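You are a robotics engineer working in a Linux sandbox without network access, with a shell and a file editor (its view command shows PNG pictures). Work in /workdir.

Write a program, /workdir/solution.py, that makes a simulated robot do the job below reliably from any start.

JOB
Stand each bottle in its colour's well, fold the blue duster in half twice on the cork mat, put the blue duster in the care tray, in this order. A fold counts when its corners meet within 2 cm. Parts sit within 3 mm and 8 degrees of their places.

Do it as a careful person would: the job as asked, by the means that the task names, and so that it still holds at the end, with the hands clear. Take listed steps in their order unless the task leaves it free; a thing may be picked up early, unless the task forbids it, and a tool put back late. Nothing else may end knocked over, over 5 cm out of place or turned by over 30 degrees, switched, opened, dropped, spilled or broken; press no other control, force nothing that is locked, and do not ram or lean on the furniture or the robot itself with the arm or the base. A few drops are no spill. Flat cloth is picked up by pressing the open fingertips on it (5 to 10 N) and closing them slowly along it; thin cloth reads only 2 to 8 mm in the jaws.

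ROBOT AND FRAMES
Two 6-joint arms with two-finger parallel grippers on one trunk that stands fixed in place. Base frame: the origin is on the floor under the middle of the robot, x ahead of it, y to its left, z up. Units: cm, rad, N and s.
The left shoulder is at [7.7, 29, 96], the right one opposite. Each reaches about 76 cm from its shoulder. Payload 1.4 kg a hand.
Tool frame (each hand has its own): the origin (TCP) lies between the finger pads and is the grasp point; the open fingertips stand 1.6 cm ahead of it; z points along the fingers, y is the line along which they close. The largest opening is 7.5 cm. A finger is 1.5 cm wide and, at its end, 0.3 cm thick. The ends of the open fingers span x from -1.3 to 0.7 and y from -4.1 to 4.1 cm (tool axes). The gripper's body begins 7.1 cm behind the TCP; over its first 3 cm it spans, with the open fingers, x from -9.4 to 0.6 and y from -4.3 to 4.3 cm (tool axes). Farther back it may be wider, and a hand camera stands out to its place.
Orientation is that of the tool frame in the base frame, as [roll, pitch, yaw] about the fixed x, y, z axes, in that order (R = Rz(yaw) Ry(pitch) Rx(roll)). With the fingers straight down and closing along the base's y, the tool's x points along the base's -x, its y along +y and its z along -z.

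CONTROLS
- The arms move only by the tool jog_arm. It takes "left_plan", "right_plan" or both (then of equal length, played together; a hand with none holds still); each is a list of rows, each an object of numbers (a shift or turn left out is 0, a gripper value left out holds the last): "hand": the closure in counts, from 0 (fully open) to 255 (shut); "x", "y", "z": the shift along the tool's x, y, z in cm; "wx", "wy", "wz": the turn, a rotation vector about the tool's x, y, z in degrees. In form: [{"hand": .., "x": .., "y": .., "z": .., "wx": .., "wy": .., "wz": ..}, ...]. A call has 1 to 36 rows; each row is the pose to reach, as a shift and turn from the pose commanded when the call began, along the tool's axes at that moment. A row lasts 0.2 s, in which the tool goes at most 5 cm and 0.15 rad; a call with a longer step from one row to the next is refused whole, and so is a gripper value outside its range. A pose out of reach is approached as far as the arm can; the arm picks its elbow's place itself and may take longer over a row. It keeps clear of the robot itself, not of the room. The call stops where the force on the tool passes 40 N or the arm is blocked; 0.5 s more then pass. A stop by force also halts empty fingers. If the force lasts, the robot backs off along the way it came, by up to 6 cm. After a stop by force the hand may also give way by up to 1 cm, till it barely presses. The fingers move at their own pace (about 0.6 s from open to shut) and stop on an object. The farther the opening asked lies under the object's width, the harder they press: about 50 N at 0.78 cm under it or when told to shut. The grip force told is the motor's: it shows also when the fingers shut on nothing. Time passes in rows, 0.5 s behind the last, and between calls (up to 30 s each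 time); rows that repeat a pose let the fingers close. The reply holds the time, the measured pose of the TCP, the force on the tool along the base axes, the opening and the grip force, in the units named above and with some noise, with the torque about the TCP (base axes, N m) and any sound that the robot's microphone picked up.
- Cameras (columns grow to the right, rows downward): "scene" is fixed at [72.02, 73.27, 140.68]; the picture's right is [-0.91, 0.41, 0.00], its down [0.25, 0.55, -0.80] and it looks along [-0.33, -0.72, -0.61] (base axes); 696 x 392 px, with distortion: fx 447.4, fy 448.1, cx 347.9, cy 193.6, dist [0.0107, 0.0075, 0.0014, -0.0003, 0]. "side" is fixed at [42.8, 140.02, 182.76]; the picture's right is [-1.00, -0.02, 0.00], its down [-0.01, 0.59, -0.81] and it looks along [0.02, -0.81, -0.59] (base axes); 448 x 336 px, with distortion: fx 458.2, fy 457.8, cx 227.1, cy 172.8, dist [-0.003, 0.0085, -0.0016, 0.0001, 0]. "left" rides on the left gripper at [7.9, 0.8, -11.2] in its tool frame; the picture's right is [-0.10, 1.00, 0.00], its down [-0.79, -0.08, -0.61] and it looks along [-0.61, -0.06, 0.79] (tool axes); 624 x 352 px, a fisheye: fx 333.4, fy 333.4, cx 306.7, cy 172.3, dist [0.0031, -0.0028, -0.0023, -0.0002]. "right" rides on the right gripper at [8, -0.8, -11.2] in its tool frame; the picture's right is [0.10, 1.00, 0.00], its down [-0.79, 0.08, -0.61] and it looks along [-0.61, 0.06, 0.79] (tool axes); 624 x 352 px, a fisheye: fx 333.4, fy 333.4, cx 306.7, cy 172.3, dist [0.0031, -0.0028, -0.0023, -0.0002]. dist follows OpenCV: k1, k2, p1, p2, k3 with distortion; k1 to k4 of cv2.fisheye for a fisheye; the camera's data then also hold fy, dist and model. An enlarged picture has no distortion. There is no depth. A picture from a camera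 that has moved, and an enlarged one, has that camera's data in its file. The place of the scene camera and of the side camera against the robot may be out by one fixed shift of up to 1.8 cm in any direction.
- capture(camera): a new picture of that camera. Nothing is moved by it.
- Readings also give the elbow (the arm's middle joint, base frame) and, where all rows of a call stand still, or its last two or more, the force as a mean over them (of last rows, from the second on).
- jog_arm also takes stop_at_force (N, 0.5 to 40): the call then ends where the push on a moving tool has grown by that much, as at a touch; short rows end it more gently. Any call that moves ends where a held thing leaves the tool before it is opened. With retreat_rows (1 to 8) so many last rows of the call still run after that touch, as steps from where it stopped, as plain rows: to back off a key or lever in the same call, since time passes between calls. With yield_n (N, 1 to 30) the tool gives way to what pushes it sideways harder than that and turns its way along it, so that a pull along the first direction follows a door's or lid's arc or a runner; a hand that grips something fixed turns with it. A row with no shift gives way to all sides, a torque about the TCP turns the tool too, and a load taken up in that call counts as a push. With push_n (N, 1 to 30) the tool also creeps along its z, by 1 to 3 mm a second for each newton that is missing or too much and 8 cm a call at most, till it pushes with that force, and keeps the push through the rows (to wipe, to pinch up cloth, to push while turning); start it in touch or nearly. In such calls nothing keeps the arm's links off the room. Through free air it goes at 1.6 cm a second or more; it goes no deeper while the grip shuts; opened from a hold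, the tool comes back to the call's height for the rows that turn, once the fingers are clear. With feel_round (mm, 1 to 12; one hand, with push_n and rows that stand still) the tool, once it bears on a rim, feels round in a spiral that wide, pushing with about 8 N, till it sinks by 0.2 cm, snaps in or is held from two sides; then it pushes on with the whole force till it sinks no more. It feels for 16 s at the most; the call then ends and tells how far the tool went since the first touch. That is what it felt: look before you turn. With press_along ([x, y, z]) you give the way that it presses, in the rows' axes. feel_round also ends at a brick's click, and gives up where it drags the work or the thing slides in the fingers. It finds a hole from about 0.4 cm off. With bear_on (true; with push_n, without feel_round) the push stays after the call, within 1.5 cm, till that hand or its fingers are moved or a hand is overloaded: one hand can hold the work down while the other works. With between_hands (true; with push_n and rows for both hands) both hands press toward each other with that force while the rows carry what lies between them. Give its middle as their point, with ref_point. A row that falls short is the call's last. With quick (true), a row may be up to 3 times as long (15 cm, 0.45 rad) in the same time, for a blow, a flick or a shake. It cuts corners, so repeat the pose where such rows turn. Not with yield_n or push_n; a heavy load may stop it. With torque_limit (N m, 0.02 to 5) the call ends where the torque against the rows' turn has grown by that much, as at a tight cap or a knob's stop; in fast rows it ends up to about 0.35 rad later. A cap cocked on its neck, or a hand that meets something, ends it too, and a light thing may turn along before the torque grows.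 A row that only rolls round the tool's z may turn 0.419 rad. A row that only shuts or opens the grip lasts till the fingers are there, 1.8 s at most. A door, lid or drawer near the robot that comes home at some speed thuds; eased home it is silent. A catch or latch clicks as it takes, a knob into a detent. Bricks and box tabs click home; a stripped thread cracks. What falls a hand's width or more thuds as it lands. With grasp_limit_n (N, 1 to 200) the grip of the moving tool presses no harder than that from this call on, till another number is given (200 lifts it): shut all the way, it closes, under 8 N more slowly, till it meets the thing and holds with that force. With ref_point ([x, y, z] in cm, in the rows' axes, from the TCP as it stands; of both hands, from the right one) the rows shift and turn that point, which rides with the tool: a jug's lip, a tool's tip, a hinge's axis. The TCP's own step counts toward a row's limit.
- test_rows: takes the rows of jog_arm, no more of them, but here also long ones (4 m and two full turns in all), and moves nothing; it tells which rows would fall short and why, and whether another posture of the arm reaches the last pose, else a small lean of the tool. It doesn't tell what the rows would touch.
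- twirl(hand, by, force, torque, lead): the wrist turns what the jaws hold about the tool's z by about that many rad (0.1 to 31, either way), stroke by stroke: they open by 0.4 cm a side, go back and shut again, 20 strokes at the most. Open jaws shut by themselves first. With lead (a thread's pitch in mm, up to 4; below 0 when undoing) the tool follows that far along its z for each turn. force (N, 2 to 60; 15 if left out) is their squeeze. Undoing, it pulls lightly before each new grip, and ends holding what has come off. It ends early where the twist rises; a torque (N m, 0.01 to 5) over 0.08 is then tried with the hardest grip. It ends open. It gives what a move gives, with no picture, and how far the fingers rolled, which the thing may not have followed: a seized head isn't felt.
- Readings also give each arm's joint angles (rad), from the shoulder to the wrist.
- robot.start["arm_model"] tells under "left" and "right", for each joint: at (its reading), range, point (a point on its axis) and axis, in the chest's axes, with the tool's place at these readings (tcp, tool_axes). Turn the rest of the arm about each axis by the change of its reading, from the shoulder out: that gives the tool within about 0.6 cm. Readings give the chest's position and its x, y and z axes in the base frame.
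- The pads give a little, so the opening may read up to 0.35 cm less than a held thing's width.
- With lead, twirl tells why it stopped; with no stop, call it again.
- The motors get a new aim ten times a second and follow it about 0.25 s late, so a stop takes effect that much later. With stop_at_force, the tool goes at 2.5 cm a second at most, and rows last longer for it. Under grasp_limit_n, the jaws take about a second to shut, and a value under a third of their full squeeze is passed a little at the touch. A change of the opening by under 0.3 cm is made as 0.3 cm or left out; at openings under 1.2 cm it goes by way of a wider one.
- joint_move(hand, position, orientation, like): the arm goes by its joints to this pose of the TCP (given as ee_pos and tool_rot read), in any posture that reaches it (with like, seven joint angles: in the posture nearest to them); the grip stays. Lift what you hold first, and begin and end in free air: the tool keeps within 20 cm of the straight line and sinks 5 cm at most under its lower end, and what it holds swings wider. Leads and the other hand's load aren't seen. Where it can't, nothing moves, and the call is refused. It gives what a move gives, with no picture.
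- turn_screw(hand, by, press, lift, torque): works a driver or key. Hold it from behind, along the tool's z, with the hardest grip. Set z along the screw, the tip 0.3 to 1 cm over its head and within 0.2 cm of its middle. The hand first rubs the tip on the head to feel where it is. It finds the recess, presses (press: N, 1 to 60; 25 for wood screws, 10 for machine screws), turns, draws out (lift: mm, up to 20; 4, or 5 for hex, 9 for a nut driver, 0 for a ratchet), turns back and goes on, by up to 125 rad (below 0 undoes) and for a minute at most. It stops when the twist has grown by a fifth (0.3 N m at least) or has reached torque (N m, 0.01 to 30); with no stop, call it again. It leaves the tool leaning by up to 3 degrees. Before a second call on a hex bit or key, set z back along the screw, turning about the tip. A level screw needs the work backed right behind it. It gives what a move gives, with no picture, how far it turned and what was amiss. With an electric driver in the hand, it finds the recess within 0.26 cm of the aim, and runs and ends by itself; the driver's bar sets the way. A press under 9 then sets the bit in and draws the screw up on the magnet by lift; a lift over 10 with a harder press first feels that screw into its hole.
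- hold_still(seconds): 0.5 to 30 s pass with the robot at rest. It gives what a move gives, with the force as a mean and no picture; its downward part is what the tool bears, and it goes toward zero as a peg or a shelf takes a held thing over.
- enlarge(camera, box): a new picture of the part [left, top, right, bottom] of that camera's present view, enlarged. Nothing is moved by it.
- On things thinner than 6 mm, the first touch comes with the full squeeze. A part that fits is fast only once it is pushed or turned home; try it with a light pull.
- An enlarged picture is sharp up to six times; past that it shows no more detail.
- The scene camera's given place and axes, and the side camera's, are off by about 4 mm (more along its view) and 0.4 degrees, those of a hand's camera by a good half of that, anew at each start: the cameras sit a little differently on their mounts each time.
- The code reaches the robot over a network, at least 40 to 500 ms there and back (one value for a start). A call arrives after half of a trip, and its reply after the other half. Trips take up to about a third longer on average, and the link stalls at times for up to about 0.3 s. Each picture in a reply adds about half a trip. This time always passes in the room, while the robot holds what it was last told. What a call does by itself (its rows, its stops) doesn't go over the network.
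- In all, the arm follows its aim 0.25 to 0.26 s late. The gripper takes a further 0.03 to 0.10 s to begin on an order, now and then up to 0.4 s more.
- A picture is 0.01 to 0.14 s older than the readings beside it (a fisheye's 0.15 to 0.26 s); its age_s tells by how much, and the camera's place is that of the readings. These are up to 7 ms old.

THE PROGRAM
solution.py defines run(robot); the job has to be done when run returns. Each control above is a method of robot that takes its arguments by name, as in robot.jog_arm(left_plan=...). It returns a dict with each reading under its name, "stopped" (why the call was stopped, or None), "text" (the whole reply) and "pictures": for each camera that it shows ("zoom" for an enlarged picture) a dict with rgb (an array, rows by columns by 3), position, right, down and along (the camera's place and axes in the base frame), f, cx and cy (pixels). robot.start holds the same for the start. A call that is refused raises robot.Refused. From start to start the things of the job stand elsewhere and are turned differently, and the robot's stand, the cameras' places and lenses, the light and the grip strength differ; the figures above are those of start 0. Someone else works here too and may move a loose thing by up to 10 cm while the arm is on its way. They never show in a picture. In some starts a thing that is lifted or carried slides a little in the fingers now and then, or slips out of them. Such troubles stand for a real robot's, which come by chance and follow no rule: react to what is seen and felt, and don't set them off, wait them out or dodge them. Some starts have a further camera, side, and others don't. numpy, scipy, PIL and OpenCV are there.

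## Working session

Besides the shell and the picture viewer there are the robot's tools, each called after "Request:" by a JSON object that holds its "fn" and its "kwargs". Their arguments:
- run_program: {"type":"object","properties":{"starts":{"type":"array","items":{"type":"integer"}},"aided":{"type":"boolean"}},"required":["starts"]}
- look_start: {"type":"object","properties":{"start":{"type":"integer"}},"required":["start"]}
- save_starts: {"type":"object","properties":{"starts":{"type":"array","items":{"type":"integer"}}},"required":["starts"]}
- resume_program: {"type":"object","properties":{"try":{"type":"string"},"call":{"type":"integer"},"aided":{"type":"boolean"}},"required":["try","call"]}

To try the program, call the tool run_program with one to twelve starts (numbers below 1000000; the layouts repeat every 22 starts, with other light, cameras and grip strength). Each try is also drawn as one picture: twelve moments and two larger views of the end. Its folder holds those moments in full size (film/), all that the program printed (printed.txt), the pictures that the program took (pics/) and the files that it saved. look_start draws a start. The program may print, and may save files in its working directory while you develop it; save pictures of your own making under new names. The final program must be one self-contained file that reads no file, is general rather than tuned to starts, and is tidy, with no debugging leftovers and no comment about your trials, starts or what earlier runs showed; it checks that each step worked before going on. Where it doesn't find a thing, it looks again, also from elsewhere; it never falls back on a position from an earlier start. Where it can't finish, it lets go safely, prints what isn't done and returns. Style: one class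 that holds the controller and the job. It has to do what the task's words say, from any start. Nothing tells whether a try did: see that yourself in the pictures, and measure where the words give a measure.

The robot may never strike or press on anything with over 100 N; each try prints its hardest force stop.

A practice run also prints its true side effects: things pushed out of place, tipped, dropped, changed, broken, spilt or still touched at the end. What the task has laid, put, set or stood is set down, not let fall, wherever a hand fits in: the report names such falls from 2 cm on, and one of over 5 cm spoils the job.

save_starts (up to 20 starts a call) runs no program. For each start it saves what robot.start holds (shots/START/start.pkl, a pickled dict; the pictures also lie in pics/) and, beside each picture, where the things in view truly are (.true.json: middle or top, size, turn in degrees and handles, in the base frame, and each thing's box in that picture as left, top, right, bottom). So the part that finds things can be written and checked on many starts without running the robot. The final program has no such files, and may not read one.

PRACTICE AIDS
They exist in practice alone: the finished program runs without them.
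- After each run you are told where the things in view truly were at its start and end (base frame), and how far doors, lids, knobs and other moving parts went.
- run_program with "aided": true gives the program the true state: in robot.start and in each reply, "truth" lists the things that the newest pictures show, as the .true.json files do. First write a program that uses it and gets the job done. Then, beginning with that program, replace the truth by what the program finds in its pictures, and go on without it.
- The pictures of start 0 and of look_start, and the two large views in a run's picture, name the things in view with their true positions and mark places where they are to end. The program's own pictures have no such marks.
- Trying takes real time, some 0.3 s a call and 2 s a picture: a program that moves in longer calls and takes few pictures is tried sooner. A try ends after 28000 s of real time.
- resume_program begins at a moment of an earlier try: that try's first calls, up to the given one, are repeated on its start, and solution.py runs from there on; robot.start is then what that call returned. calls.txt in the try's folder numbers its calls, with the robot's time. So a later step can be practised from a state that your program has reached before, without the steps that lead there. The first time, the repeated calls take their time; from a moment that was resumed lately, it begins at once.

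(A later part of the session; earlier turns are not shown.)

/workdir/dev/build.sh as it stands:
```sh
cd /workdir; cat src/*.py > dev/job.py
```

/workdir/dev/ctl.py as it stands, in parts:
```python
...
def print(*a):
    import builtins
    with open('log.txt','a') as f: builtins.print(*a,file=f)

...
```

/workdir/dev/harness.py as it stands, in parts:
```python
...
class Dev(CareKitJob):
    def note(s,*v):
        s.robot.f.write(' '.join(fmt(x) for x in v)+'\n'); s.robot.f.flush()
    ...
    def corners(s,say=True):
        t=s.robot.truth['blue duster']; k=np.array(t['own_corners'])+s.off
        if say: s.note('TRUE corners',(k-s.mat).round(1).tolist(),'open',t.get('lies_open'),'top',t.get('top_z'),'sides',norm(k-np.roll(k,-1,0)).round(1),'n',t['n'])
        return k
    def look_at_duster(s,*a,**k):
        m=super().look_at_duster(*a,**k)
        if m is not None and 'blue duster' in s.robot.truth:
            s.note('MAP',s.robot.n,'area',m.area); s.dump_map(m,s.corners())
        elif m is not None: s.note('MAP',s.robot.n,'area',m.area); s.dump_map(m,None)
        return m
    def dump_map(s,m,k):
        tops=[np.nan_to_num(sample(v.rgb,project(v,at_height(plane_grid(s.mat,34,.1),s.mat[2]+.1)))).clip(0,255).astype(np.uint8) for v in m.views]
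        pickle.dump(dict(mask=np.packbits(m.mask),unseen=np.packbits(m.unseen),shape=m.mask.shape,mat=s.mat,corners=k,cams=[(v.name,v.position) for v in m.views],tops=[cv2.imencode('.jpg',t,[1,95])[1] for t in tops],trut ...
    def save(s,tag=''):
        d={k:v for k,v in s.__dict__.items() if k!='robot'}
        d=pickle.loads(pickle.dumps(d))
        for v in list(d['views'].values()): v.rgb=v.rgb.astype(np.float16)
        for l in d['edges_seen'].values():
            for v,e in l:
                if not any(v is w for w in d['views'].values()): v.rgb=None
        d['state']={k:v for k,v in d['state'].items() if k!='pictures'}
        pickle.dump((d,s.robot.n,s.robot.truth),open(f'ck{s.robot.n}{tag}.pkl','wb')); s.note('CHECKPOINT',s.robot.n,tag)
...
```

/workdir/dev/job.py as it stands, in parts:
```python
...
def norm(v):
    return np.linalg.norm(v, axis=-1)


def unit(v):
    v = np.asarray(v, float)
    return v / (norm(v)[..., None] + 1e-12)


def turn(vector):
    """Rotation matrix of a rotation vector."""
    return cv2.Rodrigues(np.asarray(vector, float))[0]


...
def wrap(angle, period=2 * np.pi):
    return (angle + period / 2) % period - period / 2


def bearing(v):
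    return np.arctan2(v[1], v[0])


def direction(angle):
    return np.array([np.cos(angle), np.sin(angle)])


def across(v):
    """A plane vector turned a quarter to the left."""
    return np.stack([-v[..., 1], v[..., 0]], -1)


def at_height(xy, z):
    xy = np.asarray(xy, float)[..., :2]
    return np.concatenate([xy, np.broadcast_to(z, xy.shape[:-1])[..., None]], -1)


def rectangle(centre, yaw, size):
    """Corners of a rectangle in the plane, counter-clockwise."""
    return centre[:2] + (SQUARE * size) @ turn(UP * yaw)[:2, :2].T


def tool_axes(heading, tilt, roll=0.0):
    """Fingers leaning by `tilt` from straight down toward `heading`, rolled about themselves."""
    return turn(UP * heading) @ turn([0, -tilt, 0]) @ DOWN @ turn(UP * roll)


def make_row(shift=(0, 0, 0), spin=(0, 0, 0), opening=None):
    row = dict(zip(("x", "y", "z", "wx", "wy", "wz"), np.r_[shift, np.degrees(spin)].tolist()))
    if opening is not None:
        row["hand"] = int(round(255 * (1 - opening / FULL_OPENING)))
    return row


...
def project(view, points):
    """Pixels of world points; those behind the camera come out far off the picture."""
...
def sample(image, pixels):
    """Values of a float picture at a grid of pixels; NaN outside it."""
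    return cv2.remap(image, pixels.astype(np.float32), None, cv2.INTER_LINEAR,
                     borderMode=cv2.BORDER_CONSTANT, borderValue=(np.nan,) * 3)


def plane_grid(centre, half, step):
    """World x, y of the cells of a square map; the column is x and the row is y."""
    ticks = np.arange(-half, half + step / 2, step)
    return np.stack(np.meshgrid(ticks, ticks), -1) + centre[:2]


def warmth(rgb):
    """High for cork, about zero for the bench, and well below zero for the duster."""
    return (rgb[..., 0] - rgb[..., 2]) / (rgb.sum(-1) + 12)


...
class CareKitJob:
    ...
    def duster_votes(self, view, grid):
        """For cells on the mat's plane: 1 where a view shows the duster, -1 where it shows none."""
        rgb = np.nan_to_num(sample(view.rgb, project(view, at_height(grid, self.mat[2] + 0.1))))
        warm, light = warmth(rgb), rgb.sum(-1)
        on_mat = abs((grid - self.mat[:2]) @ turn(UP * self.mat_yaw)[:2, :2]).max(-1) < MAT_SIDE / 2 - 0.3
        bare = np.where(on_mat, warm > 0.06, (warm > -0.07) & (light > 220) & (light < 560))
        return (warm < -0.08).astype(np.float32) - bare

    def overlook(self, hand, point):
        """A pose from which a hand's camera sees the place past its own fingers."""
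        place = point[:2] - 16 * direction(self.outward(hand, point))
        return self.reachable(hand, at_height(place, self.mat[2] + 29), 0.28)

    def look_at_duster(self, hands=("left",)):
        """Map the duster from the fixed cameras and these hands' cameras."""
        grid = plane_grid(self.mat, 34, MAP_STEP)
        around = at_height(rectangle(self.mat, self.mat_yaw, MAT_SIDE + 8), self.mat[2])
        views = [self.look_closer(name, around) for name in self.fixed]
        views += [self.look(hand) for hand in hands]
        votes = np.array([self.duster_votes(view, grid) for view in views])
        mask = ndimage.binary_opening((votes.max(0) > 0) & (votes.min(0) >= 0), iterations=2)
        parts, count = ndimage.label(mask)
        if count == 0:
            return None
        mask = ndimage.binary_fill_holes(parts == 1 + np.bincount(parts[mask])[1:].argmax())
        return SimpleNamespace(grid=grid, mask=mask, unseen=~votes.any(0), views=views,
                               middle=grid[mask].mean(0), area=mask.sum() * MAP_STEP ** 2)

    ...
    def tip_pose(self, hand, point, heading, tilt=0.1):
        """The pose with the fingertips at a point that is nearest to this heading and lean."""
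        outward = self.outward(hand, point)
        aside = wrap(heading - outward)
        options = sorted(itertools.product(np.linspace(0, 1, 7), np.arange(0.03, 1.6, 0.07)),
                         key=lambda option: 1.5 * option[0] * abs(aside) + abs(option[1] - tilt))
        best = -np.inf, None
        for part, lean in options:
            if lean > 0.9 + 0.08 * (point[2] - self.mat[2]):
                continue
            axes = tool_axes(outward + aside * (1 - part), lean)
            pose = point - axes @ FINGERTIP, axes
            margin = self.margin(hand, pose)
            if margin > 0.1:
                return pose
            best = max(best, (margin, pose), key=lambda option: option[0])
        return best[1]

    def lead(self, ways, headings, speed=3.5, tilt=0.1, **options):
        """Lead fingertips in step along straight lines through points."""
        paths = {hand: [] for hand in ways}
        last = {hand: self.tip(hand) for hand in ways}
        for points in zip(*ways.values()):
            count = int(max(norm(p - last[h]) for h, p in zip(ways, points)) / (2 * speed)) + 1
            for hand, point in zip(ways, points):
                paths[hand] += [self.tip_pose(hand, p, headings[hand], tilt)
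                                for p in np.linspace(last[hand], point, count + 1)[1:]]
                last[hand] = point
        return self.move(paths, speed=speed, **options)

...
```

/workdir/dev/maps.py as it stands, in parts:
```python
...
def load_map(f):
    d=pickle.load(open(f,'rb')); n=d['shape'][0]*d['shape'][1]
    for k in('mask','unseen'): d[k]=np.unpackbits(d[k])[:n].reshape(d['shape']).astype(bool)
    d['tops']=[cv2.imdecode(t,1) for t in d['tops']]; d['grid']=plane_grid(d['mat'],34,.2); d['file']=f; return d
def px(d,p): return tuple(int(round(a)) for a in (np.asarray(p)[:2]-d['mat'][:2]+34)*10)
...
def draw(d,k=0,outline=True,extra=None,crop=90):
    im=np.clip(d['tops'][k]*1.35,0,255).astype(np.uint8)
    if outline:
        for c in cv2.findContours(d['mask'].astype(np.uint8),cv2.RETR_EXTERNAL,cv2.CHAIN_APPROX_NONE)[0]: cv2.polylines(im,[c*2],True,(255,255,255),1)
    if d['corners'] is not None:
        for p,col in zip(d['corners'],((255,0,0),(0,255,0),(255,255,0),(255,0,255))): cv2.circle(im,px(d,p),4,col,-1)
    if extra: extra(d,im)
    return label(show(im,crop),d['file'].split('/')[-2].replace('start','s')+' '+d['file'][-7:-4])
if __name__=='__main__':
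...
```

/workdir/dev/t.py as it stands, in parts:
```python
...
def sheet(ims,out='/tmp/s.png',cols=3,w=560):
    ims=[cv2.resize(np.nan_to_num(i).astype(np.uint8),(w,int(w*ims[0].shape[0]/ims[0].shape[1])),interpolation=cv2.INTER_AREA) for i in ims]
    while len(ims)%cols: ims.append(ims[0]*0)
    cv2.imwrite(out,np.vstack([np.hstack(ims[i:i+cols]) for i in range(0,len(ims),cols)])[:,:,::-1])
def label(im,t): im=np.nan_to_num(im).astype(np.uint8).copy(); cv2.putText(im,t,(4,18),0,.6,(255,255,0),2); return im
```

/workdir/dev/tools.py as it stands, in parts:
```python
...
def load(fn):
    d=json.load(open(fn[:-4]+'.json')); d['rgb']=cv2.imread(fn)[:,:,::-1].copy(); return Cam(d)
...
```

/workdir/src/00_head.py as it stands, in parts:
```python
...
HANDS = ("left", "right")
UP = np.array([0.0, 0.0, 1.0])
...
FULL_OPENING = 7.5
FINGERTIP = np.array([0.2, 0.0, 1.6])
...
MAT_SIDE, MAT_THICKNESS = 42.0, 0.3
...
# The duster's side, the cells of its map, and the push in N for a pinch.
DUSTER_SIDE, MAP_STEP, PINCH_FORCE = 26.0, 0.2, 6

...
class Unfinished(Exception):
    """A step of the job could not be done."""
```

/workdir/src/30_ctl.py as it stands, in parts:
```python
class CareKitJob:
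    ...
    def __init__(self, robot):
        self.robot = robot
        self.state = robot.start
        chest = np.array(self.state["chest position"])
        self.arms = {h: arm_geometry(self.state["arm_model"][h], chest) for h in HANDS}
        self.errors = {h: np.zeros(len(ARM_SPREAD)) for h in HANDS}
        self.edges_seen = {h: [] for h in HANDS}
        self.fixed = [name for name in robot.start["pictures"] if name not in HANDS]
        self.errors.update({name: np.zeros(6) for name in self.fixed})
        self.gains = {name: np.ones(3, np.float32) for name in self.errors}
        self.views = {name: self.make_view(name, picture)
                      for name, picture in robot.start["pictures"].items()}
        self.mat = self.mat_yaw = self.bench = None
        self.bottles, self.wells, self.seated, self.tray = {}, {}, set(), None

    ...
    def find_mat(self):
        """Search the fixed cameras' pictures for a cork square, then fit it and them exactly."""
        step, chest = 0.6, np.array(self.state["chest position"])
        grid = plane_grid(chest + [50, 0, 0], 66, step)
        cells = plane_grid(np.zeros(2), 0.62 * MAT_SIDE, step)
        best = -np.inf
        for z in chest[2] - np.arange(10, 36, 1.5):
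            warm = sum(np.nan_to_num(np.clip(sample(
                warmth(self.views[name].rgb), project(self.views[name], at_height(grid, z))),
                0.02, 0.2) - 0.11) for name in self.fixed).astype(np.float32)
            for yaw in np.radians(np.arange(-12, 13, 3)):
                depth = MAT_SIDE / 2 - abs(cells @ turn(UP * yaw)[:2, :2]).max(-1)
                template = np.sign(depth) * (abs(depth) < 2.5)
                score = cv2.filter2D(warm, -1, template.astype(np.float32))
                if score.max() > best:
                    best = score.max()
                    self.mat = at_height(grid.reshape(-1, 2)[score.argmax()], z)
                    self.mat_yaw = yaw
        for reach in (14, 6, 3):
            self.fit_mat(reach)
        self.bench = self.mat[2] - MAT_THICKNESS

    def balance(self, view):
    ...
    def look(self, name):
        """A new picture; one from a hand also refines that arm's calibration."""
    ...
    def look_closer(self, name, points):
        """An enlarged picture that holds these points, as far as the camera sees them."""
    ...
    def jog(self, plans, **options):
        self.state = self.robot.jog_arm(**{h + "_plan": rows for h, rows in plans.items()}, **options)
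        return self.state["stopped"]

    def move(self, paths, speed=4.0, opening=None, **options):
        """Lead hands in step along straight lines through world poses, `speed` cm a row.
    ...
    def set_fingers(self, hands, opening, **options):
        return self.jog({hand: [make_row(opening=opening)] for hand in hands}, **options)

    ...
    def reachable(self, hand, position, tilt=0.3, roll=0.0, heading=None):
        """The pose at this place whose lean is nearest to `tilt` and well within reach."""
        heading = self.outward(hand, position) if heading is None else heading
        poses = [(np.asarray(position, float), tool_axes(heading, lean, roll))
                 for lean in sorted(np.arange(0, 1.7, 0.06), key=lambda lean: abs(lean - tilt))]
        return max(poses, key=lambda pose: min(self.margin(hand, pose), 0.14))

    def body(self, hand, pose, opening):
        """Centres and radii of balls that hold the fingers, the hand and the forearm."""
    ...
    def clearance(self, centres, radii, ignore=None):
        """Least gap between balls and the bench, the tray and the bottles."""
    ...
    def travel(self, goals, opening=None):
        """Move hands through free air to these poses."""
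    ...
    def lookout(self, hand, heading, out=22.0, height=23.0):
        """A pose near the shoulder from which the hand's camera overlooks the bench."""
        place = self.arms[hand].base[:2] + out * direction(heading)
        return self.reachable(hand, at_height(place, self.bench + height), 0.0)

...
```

```bash
cd /workdir && cat > src/50_duster.py <<'E'
    # ------------------------------------------------------------ seeing the duster

    def duster_votes(self, view, grid):
        """For cells on the mat's plane: 1 where a view shows the duster, -1 where it shows none."""
        rgb = np.nan_to_num(sample(view.rgb, project(view, at_height(grid, self.mat[2] + 0.1))))
        warm, light = warmth(rgb), rgb.sum(-1)
        inside = MAT_SIDE / 2 - abs((grid - self.mat[:2]) @ turn(UP * self.mat_yaw)[:2, :2]).max(-1)
        bare = np.where(inside > 0.3, warm > 0.06, (warm > -0.07) & (light > 220) & (light < 560))
        return (warm < -0.08).astype(np.float32) - bare

    def look_at_duster(self, hands=("left",)):
        """Map the duster from the fixed cameras and these hands' cameras."""
        grid = plane_grid(self.mat, 34, MAP_STEP)
        around = at_height(rectangle(self.mat, self.mat_yaw, MAT_SIDE + 8), self.mat[2])
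        views = [self.look_closer(name, around) for name in self.fixed]
        views += [self.look(hand) for hand in hands]
        votes = np.array([self.duster_votes(view, grid) for view in views])
        mask = ndimage.binary_opening((votes.max(0) > 0) & (votes.min(0) >= 0), iterations=2)
        parts, count = ndimage.label(mask)
        if count == 0:
            return None
        mask = ndimage.binary_fill_holes(parts == 1 + np.bincount(parts[mask])[1:].argmax())
        return make_map(grid, mask, ~votes.any(0), views)

    def overlook(self, hand, point):
        """A pose from which a hand's camera sees the place past its own fingers."""
        place = point[:2] - 19 * direction(self.outward(hand, point))
        return self.reachable(hand, at_height(place, self.mat[2] + 29), 0.2)

    def survey_duster(self):
        """Stand back and map the duster; look from elsewhere too where a part is hidden."""
        for attempt, hands in enumerate((("left",), ("left",), HANDS)):
            self.travel({hand: self.overlook(hand, self.duster_place + [0, 12 * (hand == "left"), 0][:2]
                                             * np.array(attempt == 2))
                         if hand in hands else self.lookout(hand, 0.1) for hand in HANDS}, FULL_OPENING)
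            duster = self.look_at_duster(hands)
            if duster is not None:
                self.duster_place = duster.middle
                if duster.hidden < 3 or attempt == 2:
                    return duster
        raise Unfinished("the duster was not found")

    def shift_seen(self, hand, duster, point):
        """How far a hand's camera sees the duster's outline near a point off the map's, or None
        if it isn't there any more."""
        reach, half = 6, 25
        votes = self.duster_votes(self.look(hand), plane_grid(point, half * MAP_STEP, MAP_STEP))
        mapped = duster.depth_at(plane_grid(point, (half + reach) * MAP_STEP, MAP_STEP)) > 0
        match = cv2.matchTemplate(2 * mapped.astype(np.float32) - 1, votes, cv2.TM_CCORR)
        match /= abs(votes).sum() + 1
        shifts = -plane_grid(np.zeros(2), reach * MAP_STEP, MAP_STEP)
        best = (match - 0.01 * norm(shifts) ** 2).argmax()
        self.note("seen", hand, shifts.reshape(-1, 2)[best], match.flat[best], match[reach, reach])
        there = mapped[reach:-reach, reach:-reach]
        if match.flat[best] > 0.9:
            return shifts.reshape(-1, 2)[best]
        return np.zeros(2) if (votes[there] < 0).mean() < 0.2 else None

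    # ------------------------------------------------------------ handling the duster

    def tip(self, hand):
        position, axes = self.pose(hand)
        return position + axes @ FINGERTIP

    def heading(self, hand):
        return bearing(-across(self.pose(hand)[1][:2, 1]))

    def tip_pose(self, hand, point, heading, tilt=0.1):
        """The pose with the fingertips at a point that is nearest to this heading and lean."""
        outward = self.outward(hand, point)
        aside = wrap(heading - outward)
        steepest = min(0.9 + 0.08 * (point[2] - self.mat[2]), 1.6)
        options = sorted(itertools.product(np.linspace(0, 1, 7), np.arange(0.03, steepest, 0.07)),
                         key=lambda option: 1.5 * option[0] * abs(aside) + abs(option[1] - tilt))
        best = -np.inf, None
        for part, lean in options:
            axes = tool_axes(outward + aside * (1 - part), lean)
            pose = point - axes @ FINGERTIP, axes
            margin = self.margin(hand, pose)
            if margin > 0.1:
                return pose
            best = max(best, (margin, pose), key=lambda option: option[0])
        return best[1]

    def pinch_pose(self, hand, spot, height):
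        outward = self.outward(hand, spot.place)
        heading = outward + wrap(bearing(spot.inward) + np.pi / 2 - outward, np.pi)
        return self.tip_pose(hand, at_height(spot.place, self.mat[2] + height), heading)

    def can_pinch(self, spots):
        """How well the hands reach their spots and keep apart; below 0 they don't."""
        poses = {hand: self.pinch_pose(hand, spot, 0.5) for hand, spot in spots.items()}
        merits = [min(10 * self.margin(hand, pose) - 0.3, 0.7) + 0.3 * -pose[1][2, 2]
                  for hand, pose in poses.items()]
        bodies = [self.body(hand, pose, 4) for hand, pose in poses.items()]
        merits += [self.clearance(centres[10:], radii[10:]) + 1 for centres, radii in bodies]
        if len(bodies) == 2:
            (left, left_radii), (right, right_radii) = bodies
            merits.append(((norm(left[:, None] - right) - left_radii[:, None] - right_radii).min() - 2) / 4)
        return min(merits)

    def press(self, hand, spot):
        """Bear on the mat and shut the fingers slowly, the outer one doing the sliding."""
        axes = self.pose(hand)[1]
        down, inward = axes.T @ -UP, np.sign(axes[:2, 1] @ spot.inward) * np.array([0, 1.0, 0])
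        rows = [make_row(down * depth, opening=spot.width) for depth in (0.5, 1, 1.4, 1.6, 1.6, 1.6)]
        for opening in np.linspace(spot.width, 0, int(spot.width / 0.4) + 1)[1:]:
            rows.append(make_row(1.6 * down + inward * spot.slide * (spot.width - opening) / 2,
                                 opening=opening))
        self.jog({hand: rows}, push_n=spot.force, press_along=down.tolist(), grasp_limit_n=200)

    def pinch(self, spots, duster):
        """Pinch the duster at a spot for each hand. Tells whether all hold it."""
        widths = {hand: spot.width for hand, spot in spots.items()}
        self.travel({hand: self.pinch_pose(hand, spot, 7) for hand, spot in spots.items()},
                    max(widths.values()))
        for hand, spot in spots.items():
            shift = self.shift_seen(hand, duster, spot.place)
            if shift is None:
                return False
            spot.place = spot.place + shift
        for height in (2.0, 0.7):
            self.move({hand: [self.pinch_pose(hand, spot, height)] for hand, spot in spots.items()},
                      speed=2.5)
        for hand, spot in spots.items():
            self.note("tip off", hand, self.tip(hand) - at_height(spot.place, self.mat[2]))
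            self.press(hand, spot)
        self.set_fingers(spots, 0)
        self.move({hand: [(self.pose(hand)[0] + 4.5 * UP, self.pose(hand)[1])] for hand in spots},
                  speed=2)
        if all(self.holds_duster(hand) for hand in spots):
            return True
        self.put_down(spots)
        return False

    def holds_duster(self, hand):
        return 0.06 < self.opening(hand) < 2.5

    def lead(self, ways, headings, speed=3.5, **options):
        """Lead fingertips in step along straight lines through points."""
        paths = {hand: [] for hand in ways}
        last = {hand: self.tip(hand) for hand in ways}
        for points in zip(*ways.values()):
            count = int(max(norm(p - last[h]) for h, p in zip(ways, points)) / (2 * speed)) + 1
            for hand, point in zip(ways, points):
                paths[hand] += [self.tip_pose(hand, p, headings[hand])
                                for p in np.linspace(last[hand], point, count + 1)[1:]]
                last[hand] = point
        return self.move(paths, speed=speed, **options)

    def put_down(self, hands):
        """Set down what the hands hold where they are, open them and lift them clear."""
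        headings = {hand: self.heading(hand) for hand in hands}
        if max(self.tip(hand)[2] for hand in hands) > self.mat[2] + 1.8:
            self.lead({h: [at_height(self.tip(h), self.mat[2] + 0.8)] for h in hands}, headings)
        self.set_fingers(hands, 3.5)
        self.lead({hand: [self.tip(hand) + 7 * UP] for hand in hands}, headings)

    def work_place(self):
        """The middle of the part of the mat where both hands reach the open duster best."""
        play = (MAT_SIDE - DUSTER_SIDE) / 2 - 1
        return np.clip([44.0, 0.0], self.mat[:2] - play, self.mat[:2] + play)

    def trail(self):
        """With one hand: hang the duster up, then draw it out over the mat toward the left."""
        hand = next(hand for hand in HANDS if self.holds_duster(hand))
        length, headings = 1.4 * DUSTER_SIDE, {hand: self.heading(hand)}
        end = np.array([self.work_place()[0] - 4, self.mat[1] + 15, self.mat[2]])
        top = end + [0, -0.9 * length, length]
        self.lead({hand: [(self.tip(hand) + top) / 2 + 10 * UP, top]}, headings)
        self.state = self.robot.hold_still(seconds=0.5)
        self.lead({hand: [top + [0, 9, -9], end + [0, -4, 3], end + 0.8 * UP]}, headings)
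        self.put_down([hand])

    def hang(self, x, length):
        """With both hands: lift the duster clear and square it to the robot above the line x."""
        left, right = self.tip("left"), self.tip("right")
        span, angle = norm(left - right), wrap(bearing(left - right) - np.pi / 2)
        first = (left + right) / 2
        last = np.array([x, self.work_place()[1] - max(DUSTER_SIDE - 3 - span, 0) / 4, self.mat[2] + length])
        headings = {hand: self.heading(hand) - angle for hand in HANDS}
        ways = {hand: [] for hand in HANDS}
        for part in (0.25, 0.5, 0.75, 1):
            middle = first + (last - first) * [part, part, np.sin(part * np.pi / 2)]
            half = at_height(direction(np.pi / 2 + angle * (1 - part)), 0) * span / 2
            ways["left"].append(middle + half)
            ways["right"].append(middle - half)
        self.lead(ways, headings)
        self.state = self.robot.hold_still(seconds=0.5)
        return {hand: way[-1] for hand, way in ways.items()}, headings

    def spread(self, length):
        """With both hands: hang the duster up, then lay it out away from the robot."""
        place = self.work_place()
        far = place[0] - DUSTER_SIDE / 2 + length - 1
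        for hand, side in zip(HANDS, (1, -1)):
            base = self.arms[hand].base
            far = min(far, base[0] + (REACH ** 2 - (place[1] + side * 13 - base[1]) ** 2) ** 0.5)
        tops, headings = self.hang(far - length - 3, length + 2)
        self.lead({hand: [top + [9, 0, -8], top + [length - 1, 0, 1 - length],
                          at_height(top + [length + 3, 0, 0], self.mat[2] + 0.8)]
                   for hand, top in tops.items()}, headings)
        self.put_down(HANDS)

    def best_hands(self, *spots):
        """Which hand should take which spot, or None if they can't."""
        options = [dict(zip(hands, spots)) for hands in itertools.permutations(HANDS, len(spots))]
        if len(spots) == 2:
            options = [o for o in options if unit(o["left"].place - o["right"].place)[1] > -0.45]
        merits = [self.can_pinch(option) for option in options]
        self.note("hands", [list(o) for o in options], merits)
        return options[np.argmax(merits)] if max(merits) > 0 else None

    def open_duster(self):
        """Take the duster by what hung lowest and lay it out, again and again till it lies open."""
        drawn = None
        for _ in range(self.rounds):
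            duster = self.survey_duster()
            if duster.area > 0.95 * DUSTER_SIDE ** 2:
                return duster
            pair = drawn is not None and next(filter(None, (
                self.best_hands(*spots) for spots in pairs_to_spread(duster, drawn))), None)
            if pair:
                self.planned(duster, pair)
                if self.pinch(pair, duster):
                    span = norm(pair["left"].place - pair["right"].place)
                    self.spread(np.hypot(DUSTER_SIDE, max(DUSTER_SIDE - 4 - span, 0)) - 1)
                    drawn = np.array([1.0, 0.0])
            else:
                spots = {"left": tip_to_lift(duster, drawn, self.arms["left"].base)}
                self.planned(duster, spots)
                if self.pinch(spots, duster):
                    self.trail()
                    drawn = np.array([0.0, 1.0])
        raise Unfinished("the duster could not be laid open")

    rounds = 6

    def planned(self, duster, spots):
        pass

E
cat > src/20_outline.py <<'E'
# ---------------------------------------------------------------- the duster's outline

def make_map(grid, mask, unseen, views):
    """The duster seen from above: its area, outline and the corners of that outline."""
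    depth = MAP_STEP * ndimage.gaussian_filter(
        ndimage.distance_transform_edt(mask) - ndimage.distance_transform_edt(~mask), 1)

    def depth_at(points):
        cells = np.moveaxis((points - grid[0, 0])[..., ::-1] / MAP_STEP, -1, 0)
        return ndimage.map_coordinates(depth, cells.reshape(2, -1), order=1,
                                       mode="nearest").reshape(cells.shape[1:])

    contour = max(cv2.findContours(mask.astype(np.uint8), cv2.RETR_EXTERNAL,
                                   cv2.CHAIN_APPROX_NONE)[0], key=len)
    outline = grid[0, 0] + MAP_STEP * contour[::-1, 0]
    ahead, behind = (np.roll(outline, steps, 0) - outline for steps in (-11, 11))
    angles = np.arctan2((across(ahead) * behind).sum(1), (ahead * behind).sum(1)) % (2 * np.pi)
    angles = ndimage.gaussian_filter1d(angles, 1.5, mode="wrap")
    sharpest = angles == ndimage.minimum_filter1d(angles, 21, mode="wrap")
    return SimpleNamespace(
        grid=grid, mask=mask, views=views, depth_at=depth_at, outline=outline, angles=angles,
        tips=np.flatnonzero(sharpest & (angles < 2.6)), middle=grid[mask].mean(0),
        area=mask.sum() * MAP_STEP ** 2, hidden=(unseen & (abs(depth + 0.7) < 0.25)).sum() * MAP_STEP ** 2 / 0.5)


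def make_spot(place, inward, width=3.6):
    """Where to pinch: between the fingertips, which close along `inward` from this opening."""
    return SimpleNamespace(place=place, inward=inward, width=width, slide=0.0, force=7)


def spot_at_tip(duster, tip, width=4.0):
    """A pinch along the middle of a tip of the outline."""
    point = duster.outline[tip]
    near = duster.grid[duster.mask & (norm(duster.grid - point) < 5)]
    inward = unit(near.mean(0) - point)
    return make_spot(point + (0.6 + width / 2) * inward, inward, width)


def spot_on_edge(duster, end, other_end, width=3.6):
    """A pinch along an edge of the outline, as near to its end as the fingers find cloth."""
    along = unit(other_end - end)
    steps = np.arange(-1, 8, 0.1)[:, None]
    lines = [end + side * 1.2 * across(along) + steps * along for side in (1, -1)]
    line = max(lines, key=lambda points: duster.depth_at(points).mean())
    first = np.argmax(duster.depth_at(line) > 0.4)
    return make_spot(line[first] + along * width / 2, along, width)


def edge_from(duster, tip, sense):
    """The far end of the straight stretch of outline that begins at a tip."""
    points = np.roll(duster.outline[::sense], -tip if sense > 0 else tip + 1, 0)
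    angles = np.roll(duster.angles[::sense], -tip if sense > 0 else tip + 1)
    lengths = norm(points - points[0])
    best = 0
    for end in range(10, len(points) // 2):
        inward = sense * (points[:end] - points[0]) @ across(unit(points[end] - points[0]))
        if inward.min() < -1.1 or lengths[end] > DUSTER_SIDE + 1:
            break
        if inward.max() < 2.0 and (lengths[end] - 2 * angles[end] > lengths[best] - 2 * angles[best]
                                   or best == 0):
            best = end
    return points[best]


def pairs_to_spread(duster, drawn):
    """Pairs of pinches, the best first, after the duster was last drawn along `drawn`.

    What trails is a corner of its own, and the outline next to that is its own edge."""
    behind = duster.outline[duster.tips] @ drawn
    trailing = duster.tips[np.argsort(behind)][np.sort(behind) < behind.min() + 3]
    edges = [(duster.outline[tip], edge_from(duster, tip, sense))
             for tip in trailing for sense in (1, -1)]
    for first, second in sorted(edges, key=lambda edge: -norm(edge[1] - edge[0])):
        if norm(second - first) > 17:
            yield spot_on_edge(duster, first, second), spot_on_edge(duster, second, first)
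    if drawn[1]:
        yield spot_at_tip(duster, trailing[0]), spot_at_tip(duster, duster.tips[behind.argmax()])


def tip_to_lift(duster, drawn, base):
    """A pinch at the tip that trailed, or else at the one that stands out most."""
    points = duster.outline[duster.tips]
    merit = norm(points - duster.middle) - 2 * duster.angles[duster.tips] if drawn is None else -points @ drawn
    return spot_at_tip(duster, duster.tips[np.argmax(merit - 5 * np.maximum(norm(points - base[:2]) - REACH, 0))])


E
python3 - <<'E'
s=open('/workdir/src/00_head.py').read()
s=s.replace("DUSTER_SIDE, MAP_STEP, PINCH_FORCE = 26.0, 0.2, 6","DUSTER_SIDE, MAP_STEP, REACH = 30.0, 0.2, 66.0")
open('/workdir/src/00_head.py','w').write(s)
s=open('/workdir/src/30_ctl.py').read()
s=s.replace("        self.bench = self.mat[2] - MAT_THICKNESS\n","        self.bench, self.duster_place = self.mat[2] - MAT_THICKNESS, self.mat[:2]\n").replace("self.mat = self.mat_yaw = self.bench = None","self.mat = self.mat_yaw = self.bench = self.duster_place = None")
open('/workdir/src/30_ctl.py','w').write(s)
s=open('/workdir/dev/harness.py').read()
s=s.replace("np.packbits(m.unseen)","np.packbits(m.mask)").replace("s.note('MAP',s.robot.n,'area',m.area)","s.note('MAP',s.robot.n,'area',m.area,'hidden',m.hidden)")
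s=s.replace("        pickle.dump(dict(mask","        s.last_map=f'map{s.robot.n:03d}.pkl'\n        pickle.dump(dict(mask")
s=s.replace("    def save(s,tag=''):","""    def planned(s,m,spots):
        d=pickle.load(open(s.last_map,'rb')); d['spots']={h:vars(p).copy() for h,p in spots.items()}; pickle.dump(d,open(s.last_map,'wb'))
    def grips(s,tag,hands):
        if 'blue duster' not in s.robot.truth: return
        s.robot.capture(camera='scene'); k=s.corners(False)
        s.note(tag,*[f"{h} w{s.opening(h)} corner{norm(k-s.tip(h)).argmin()} d{norm(k-s.tip(h)).min():.1f}" for h in hands])
    def pinch(s,spots,m):
        ok=super().pinch(spots,m); s.note('PINCH',ok,*[f'{h} w{s.opening(h)}' for h in spots]); return ok
    def hang(s,*a):
        r=super().hang(*a); s.grips('HUNG',HANDS); return r
    def save(s,tag=''):""")
open('/workdir/dev/harness.py','w').write(s)
s=open('/workdir/dev/maps.py').read()
s=s.replace("    if extra:","""    for h,p in d.get('spots',{}).items():
        cv2.line(im,px(d,p['place']-p['inward']*p['width']/2),px(d,p['place']+p['inward']*p['width']/2),(0,0,0) if h=='left' else (255,128,0),3)
    if extra:""")
s=s.replace("d['file'].split('/')[-2].replace('start','s')+' '+d['file'][-7:-4]","d['file'].split('/')[-2].split('_')[1].replace('start','s')+' '+d['file'][-7:-4]+' '+str((d['truth'] or {}).get('lies_open',''))")
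open('/workdir/dev/maps.py','w').write(s)
E
sh dev/build.sh
cat > /tmp/t1.py <<'E'
import sys; sys.path.insert(0,'/workdir/dev')
from maps import *
ims=[]
for f,drawn in (('012_start2/map067',None),('013_start5/map080',None),('015_start2/map076',[0,1.]),('015_start2/map095',[1.,0])):
    d=load_map(f'/workdir/runs/{f}.pkl'); m=make_map(d['grid'],d['mask'],d['unseen'],[]); print(m.hidden,np.degrees(m.angles[m.tips]))
    if drawn is None: d['spots']={'left':vars(tip_to_lift(m,None,np.array([6,30.])))}
    else: d['spots']=dict(zip(HANDS,map(vars,next(pairs_to_spread(m,np.array(drawn))))))
    def ex(d,im):
        for t in m.tips: cv2.circle(im,px(d,m.outline[t]),5,(0,255,255),1)
    ims.append(draw(d,extra=ex))
sheet(ims,cols=4,w=400)
E
python3 /tmp/t1.py
```

```text
0.0 [104.53 122.54  75.59  79.79 120.44  97.31]
0.0 [134.01 148.91 118.76  65.7  122.81 101.46]
3.6000000000000005 [108.2   48.29 116.77  76.09  99.8  107.05]
0.0 [ 89.03 130.81 130.03 139.14 113.44]
```

View /tmp/s.png

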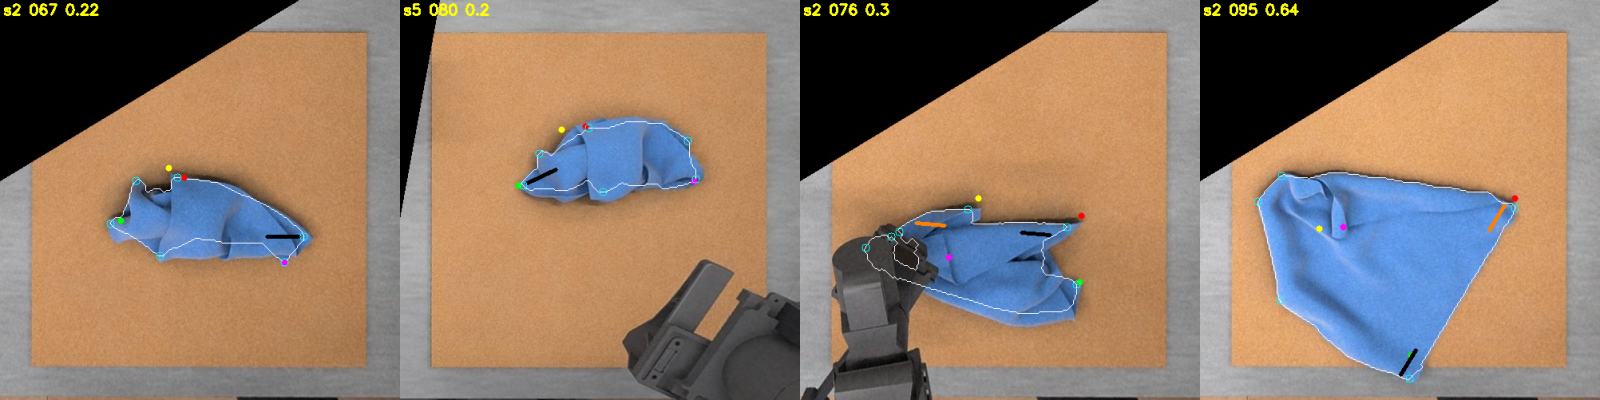

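```bash
cd /workdir; ls; ls src dev runs; wc -l src/*; cat dev/build.sh; cat solution.py
```

```text
dev
pics
runs
shots
solution.py
src
start0
dev:
__pycache__
build.sh
ctl.py
edges.py
harness.py
job.py
kin.py
maps.py
multi.py
ps.py
t.py
tools.py

runs:
003_start0
004_start0
004_start22
005_start0
005_start2
005_start3
005_start6
006_start2
006_start3
006_start6
007_start3
008_start0
008_start2
009_start0
009_start2
010_start0
010_start2
011_start0
011_start11
011_start2
011_start5
012_start2
013_start5
014_start2
015_start2

src:
00_head.py
10_geom.py
20_outline.py
30_ctl.py
40_bottles.py
50_duster.py
   59 src/00_head.py
  331 src/10_geom.py
   86 src/20_outline.py
  286 src/30_ctl.py
  216 src/40_bottles.py
  241 src/50_duster.py
 1219 total
cd /workdir; cat src/*.py > dev/job.py
import sys; sys.path.insert(0,'/workdir/dev')
from harness import *
CK={0:'011_start0/ck64.pkl',2:'011_start2/ck63.pkl',5:'011_start5/ck76.pkl',11:'011_start11/ck70.pkl'}
def run(robot):
    j=resume(Dev,robot,CK)
    def f():
        M=j.mat; L=26
        k=j.corners(False); mid=k.mean(0)[:2]
        c=k[3]; u=unit(mid-c[:2])
        for inside,w,cl in((2.7,4,0),(4,5,0)):
            ok=j.pinch({'left':(c[:2]+inside*u,bearing(u)+cl)},w); j.note('pinch',ok)
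            if ok: break
            j.release(['left'])
        j.corners()
        x=M[0]-8
        j.hang_and_lay({'left':np.array([x,M[1]+17])},np.array([0,1.]),35,{'left':j.heading('left')})
        j.travel({'right':j.overlook('right',np.array([x,M[1]-10]))},7.5)
        m=j.look_at_duster(('right',)); j.save(); k=j.corners(False)
        t=j.tip('left'); c=k[np.argmax(norm(k-t))]; u=unit(t[:2]-c[:2])
        ok=j.pinch({'right':(c[:2]+3*u,bearing(u))},4); j.note('pinch',ok); j.look('right'); j.corners()
        if not ok: return
        d=norm(j.tip('left')-j.tip('right'))
        j.hang_and_lay({'left':M[:2]+[0,d/2],'right':M[:2]+[0,-d/2]},np.array([1.,0]),20,{'left':0,'right':0})
        j.look_at_duster(())
        j.release(HANDS); j.stand_back(M); m=j.look_at_duster(); j.save()
    guarded(j,f)
```

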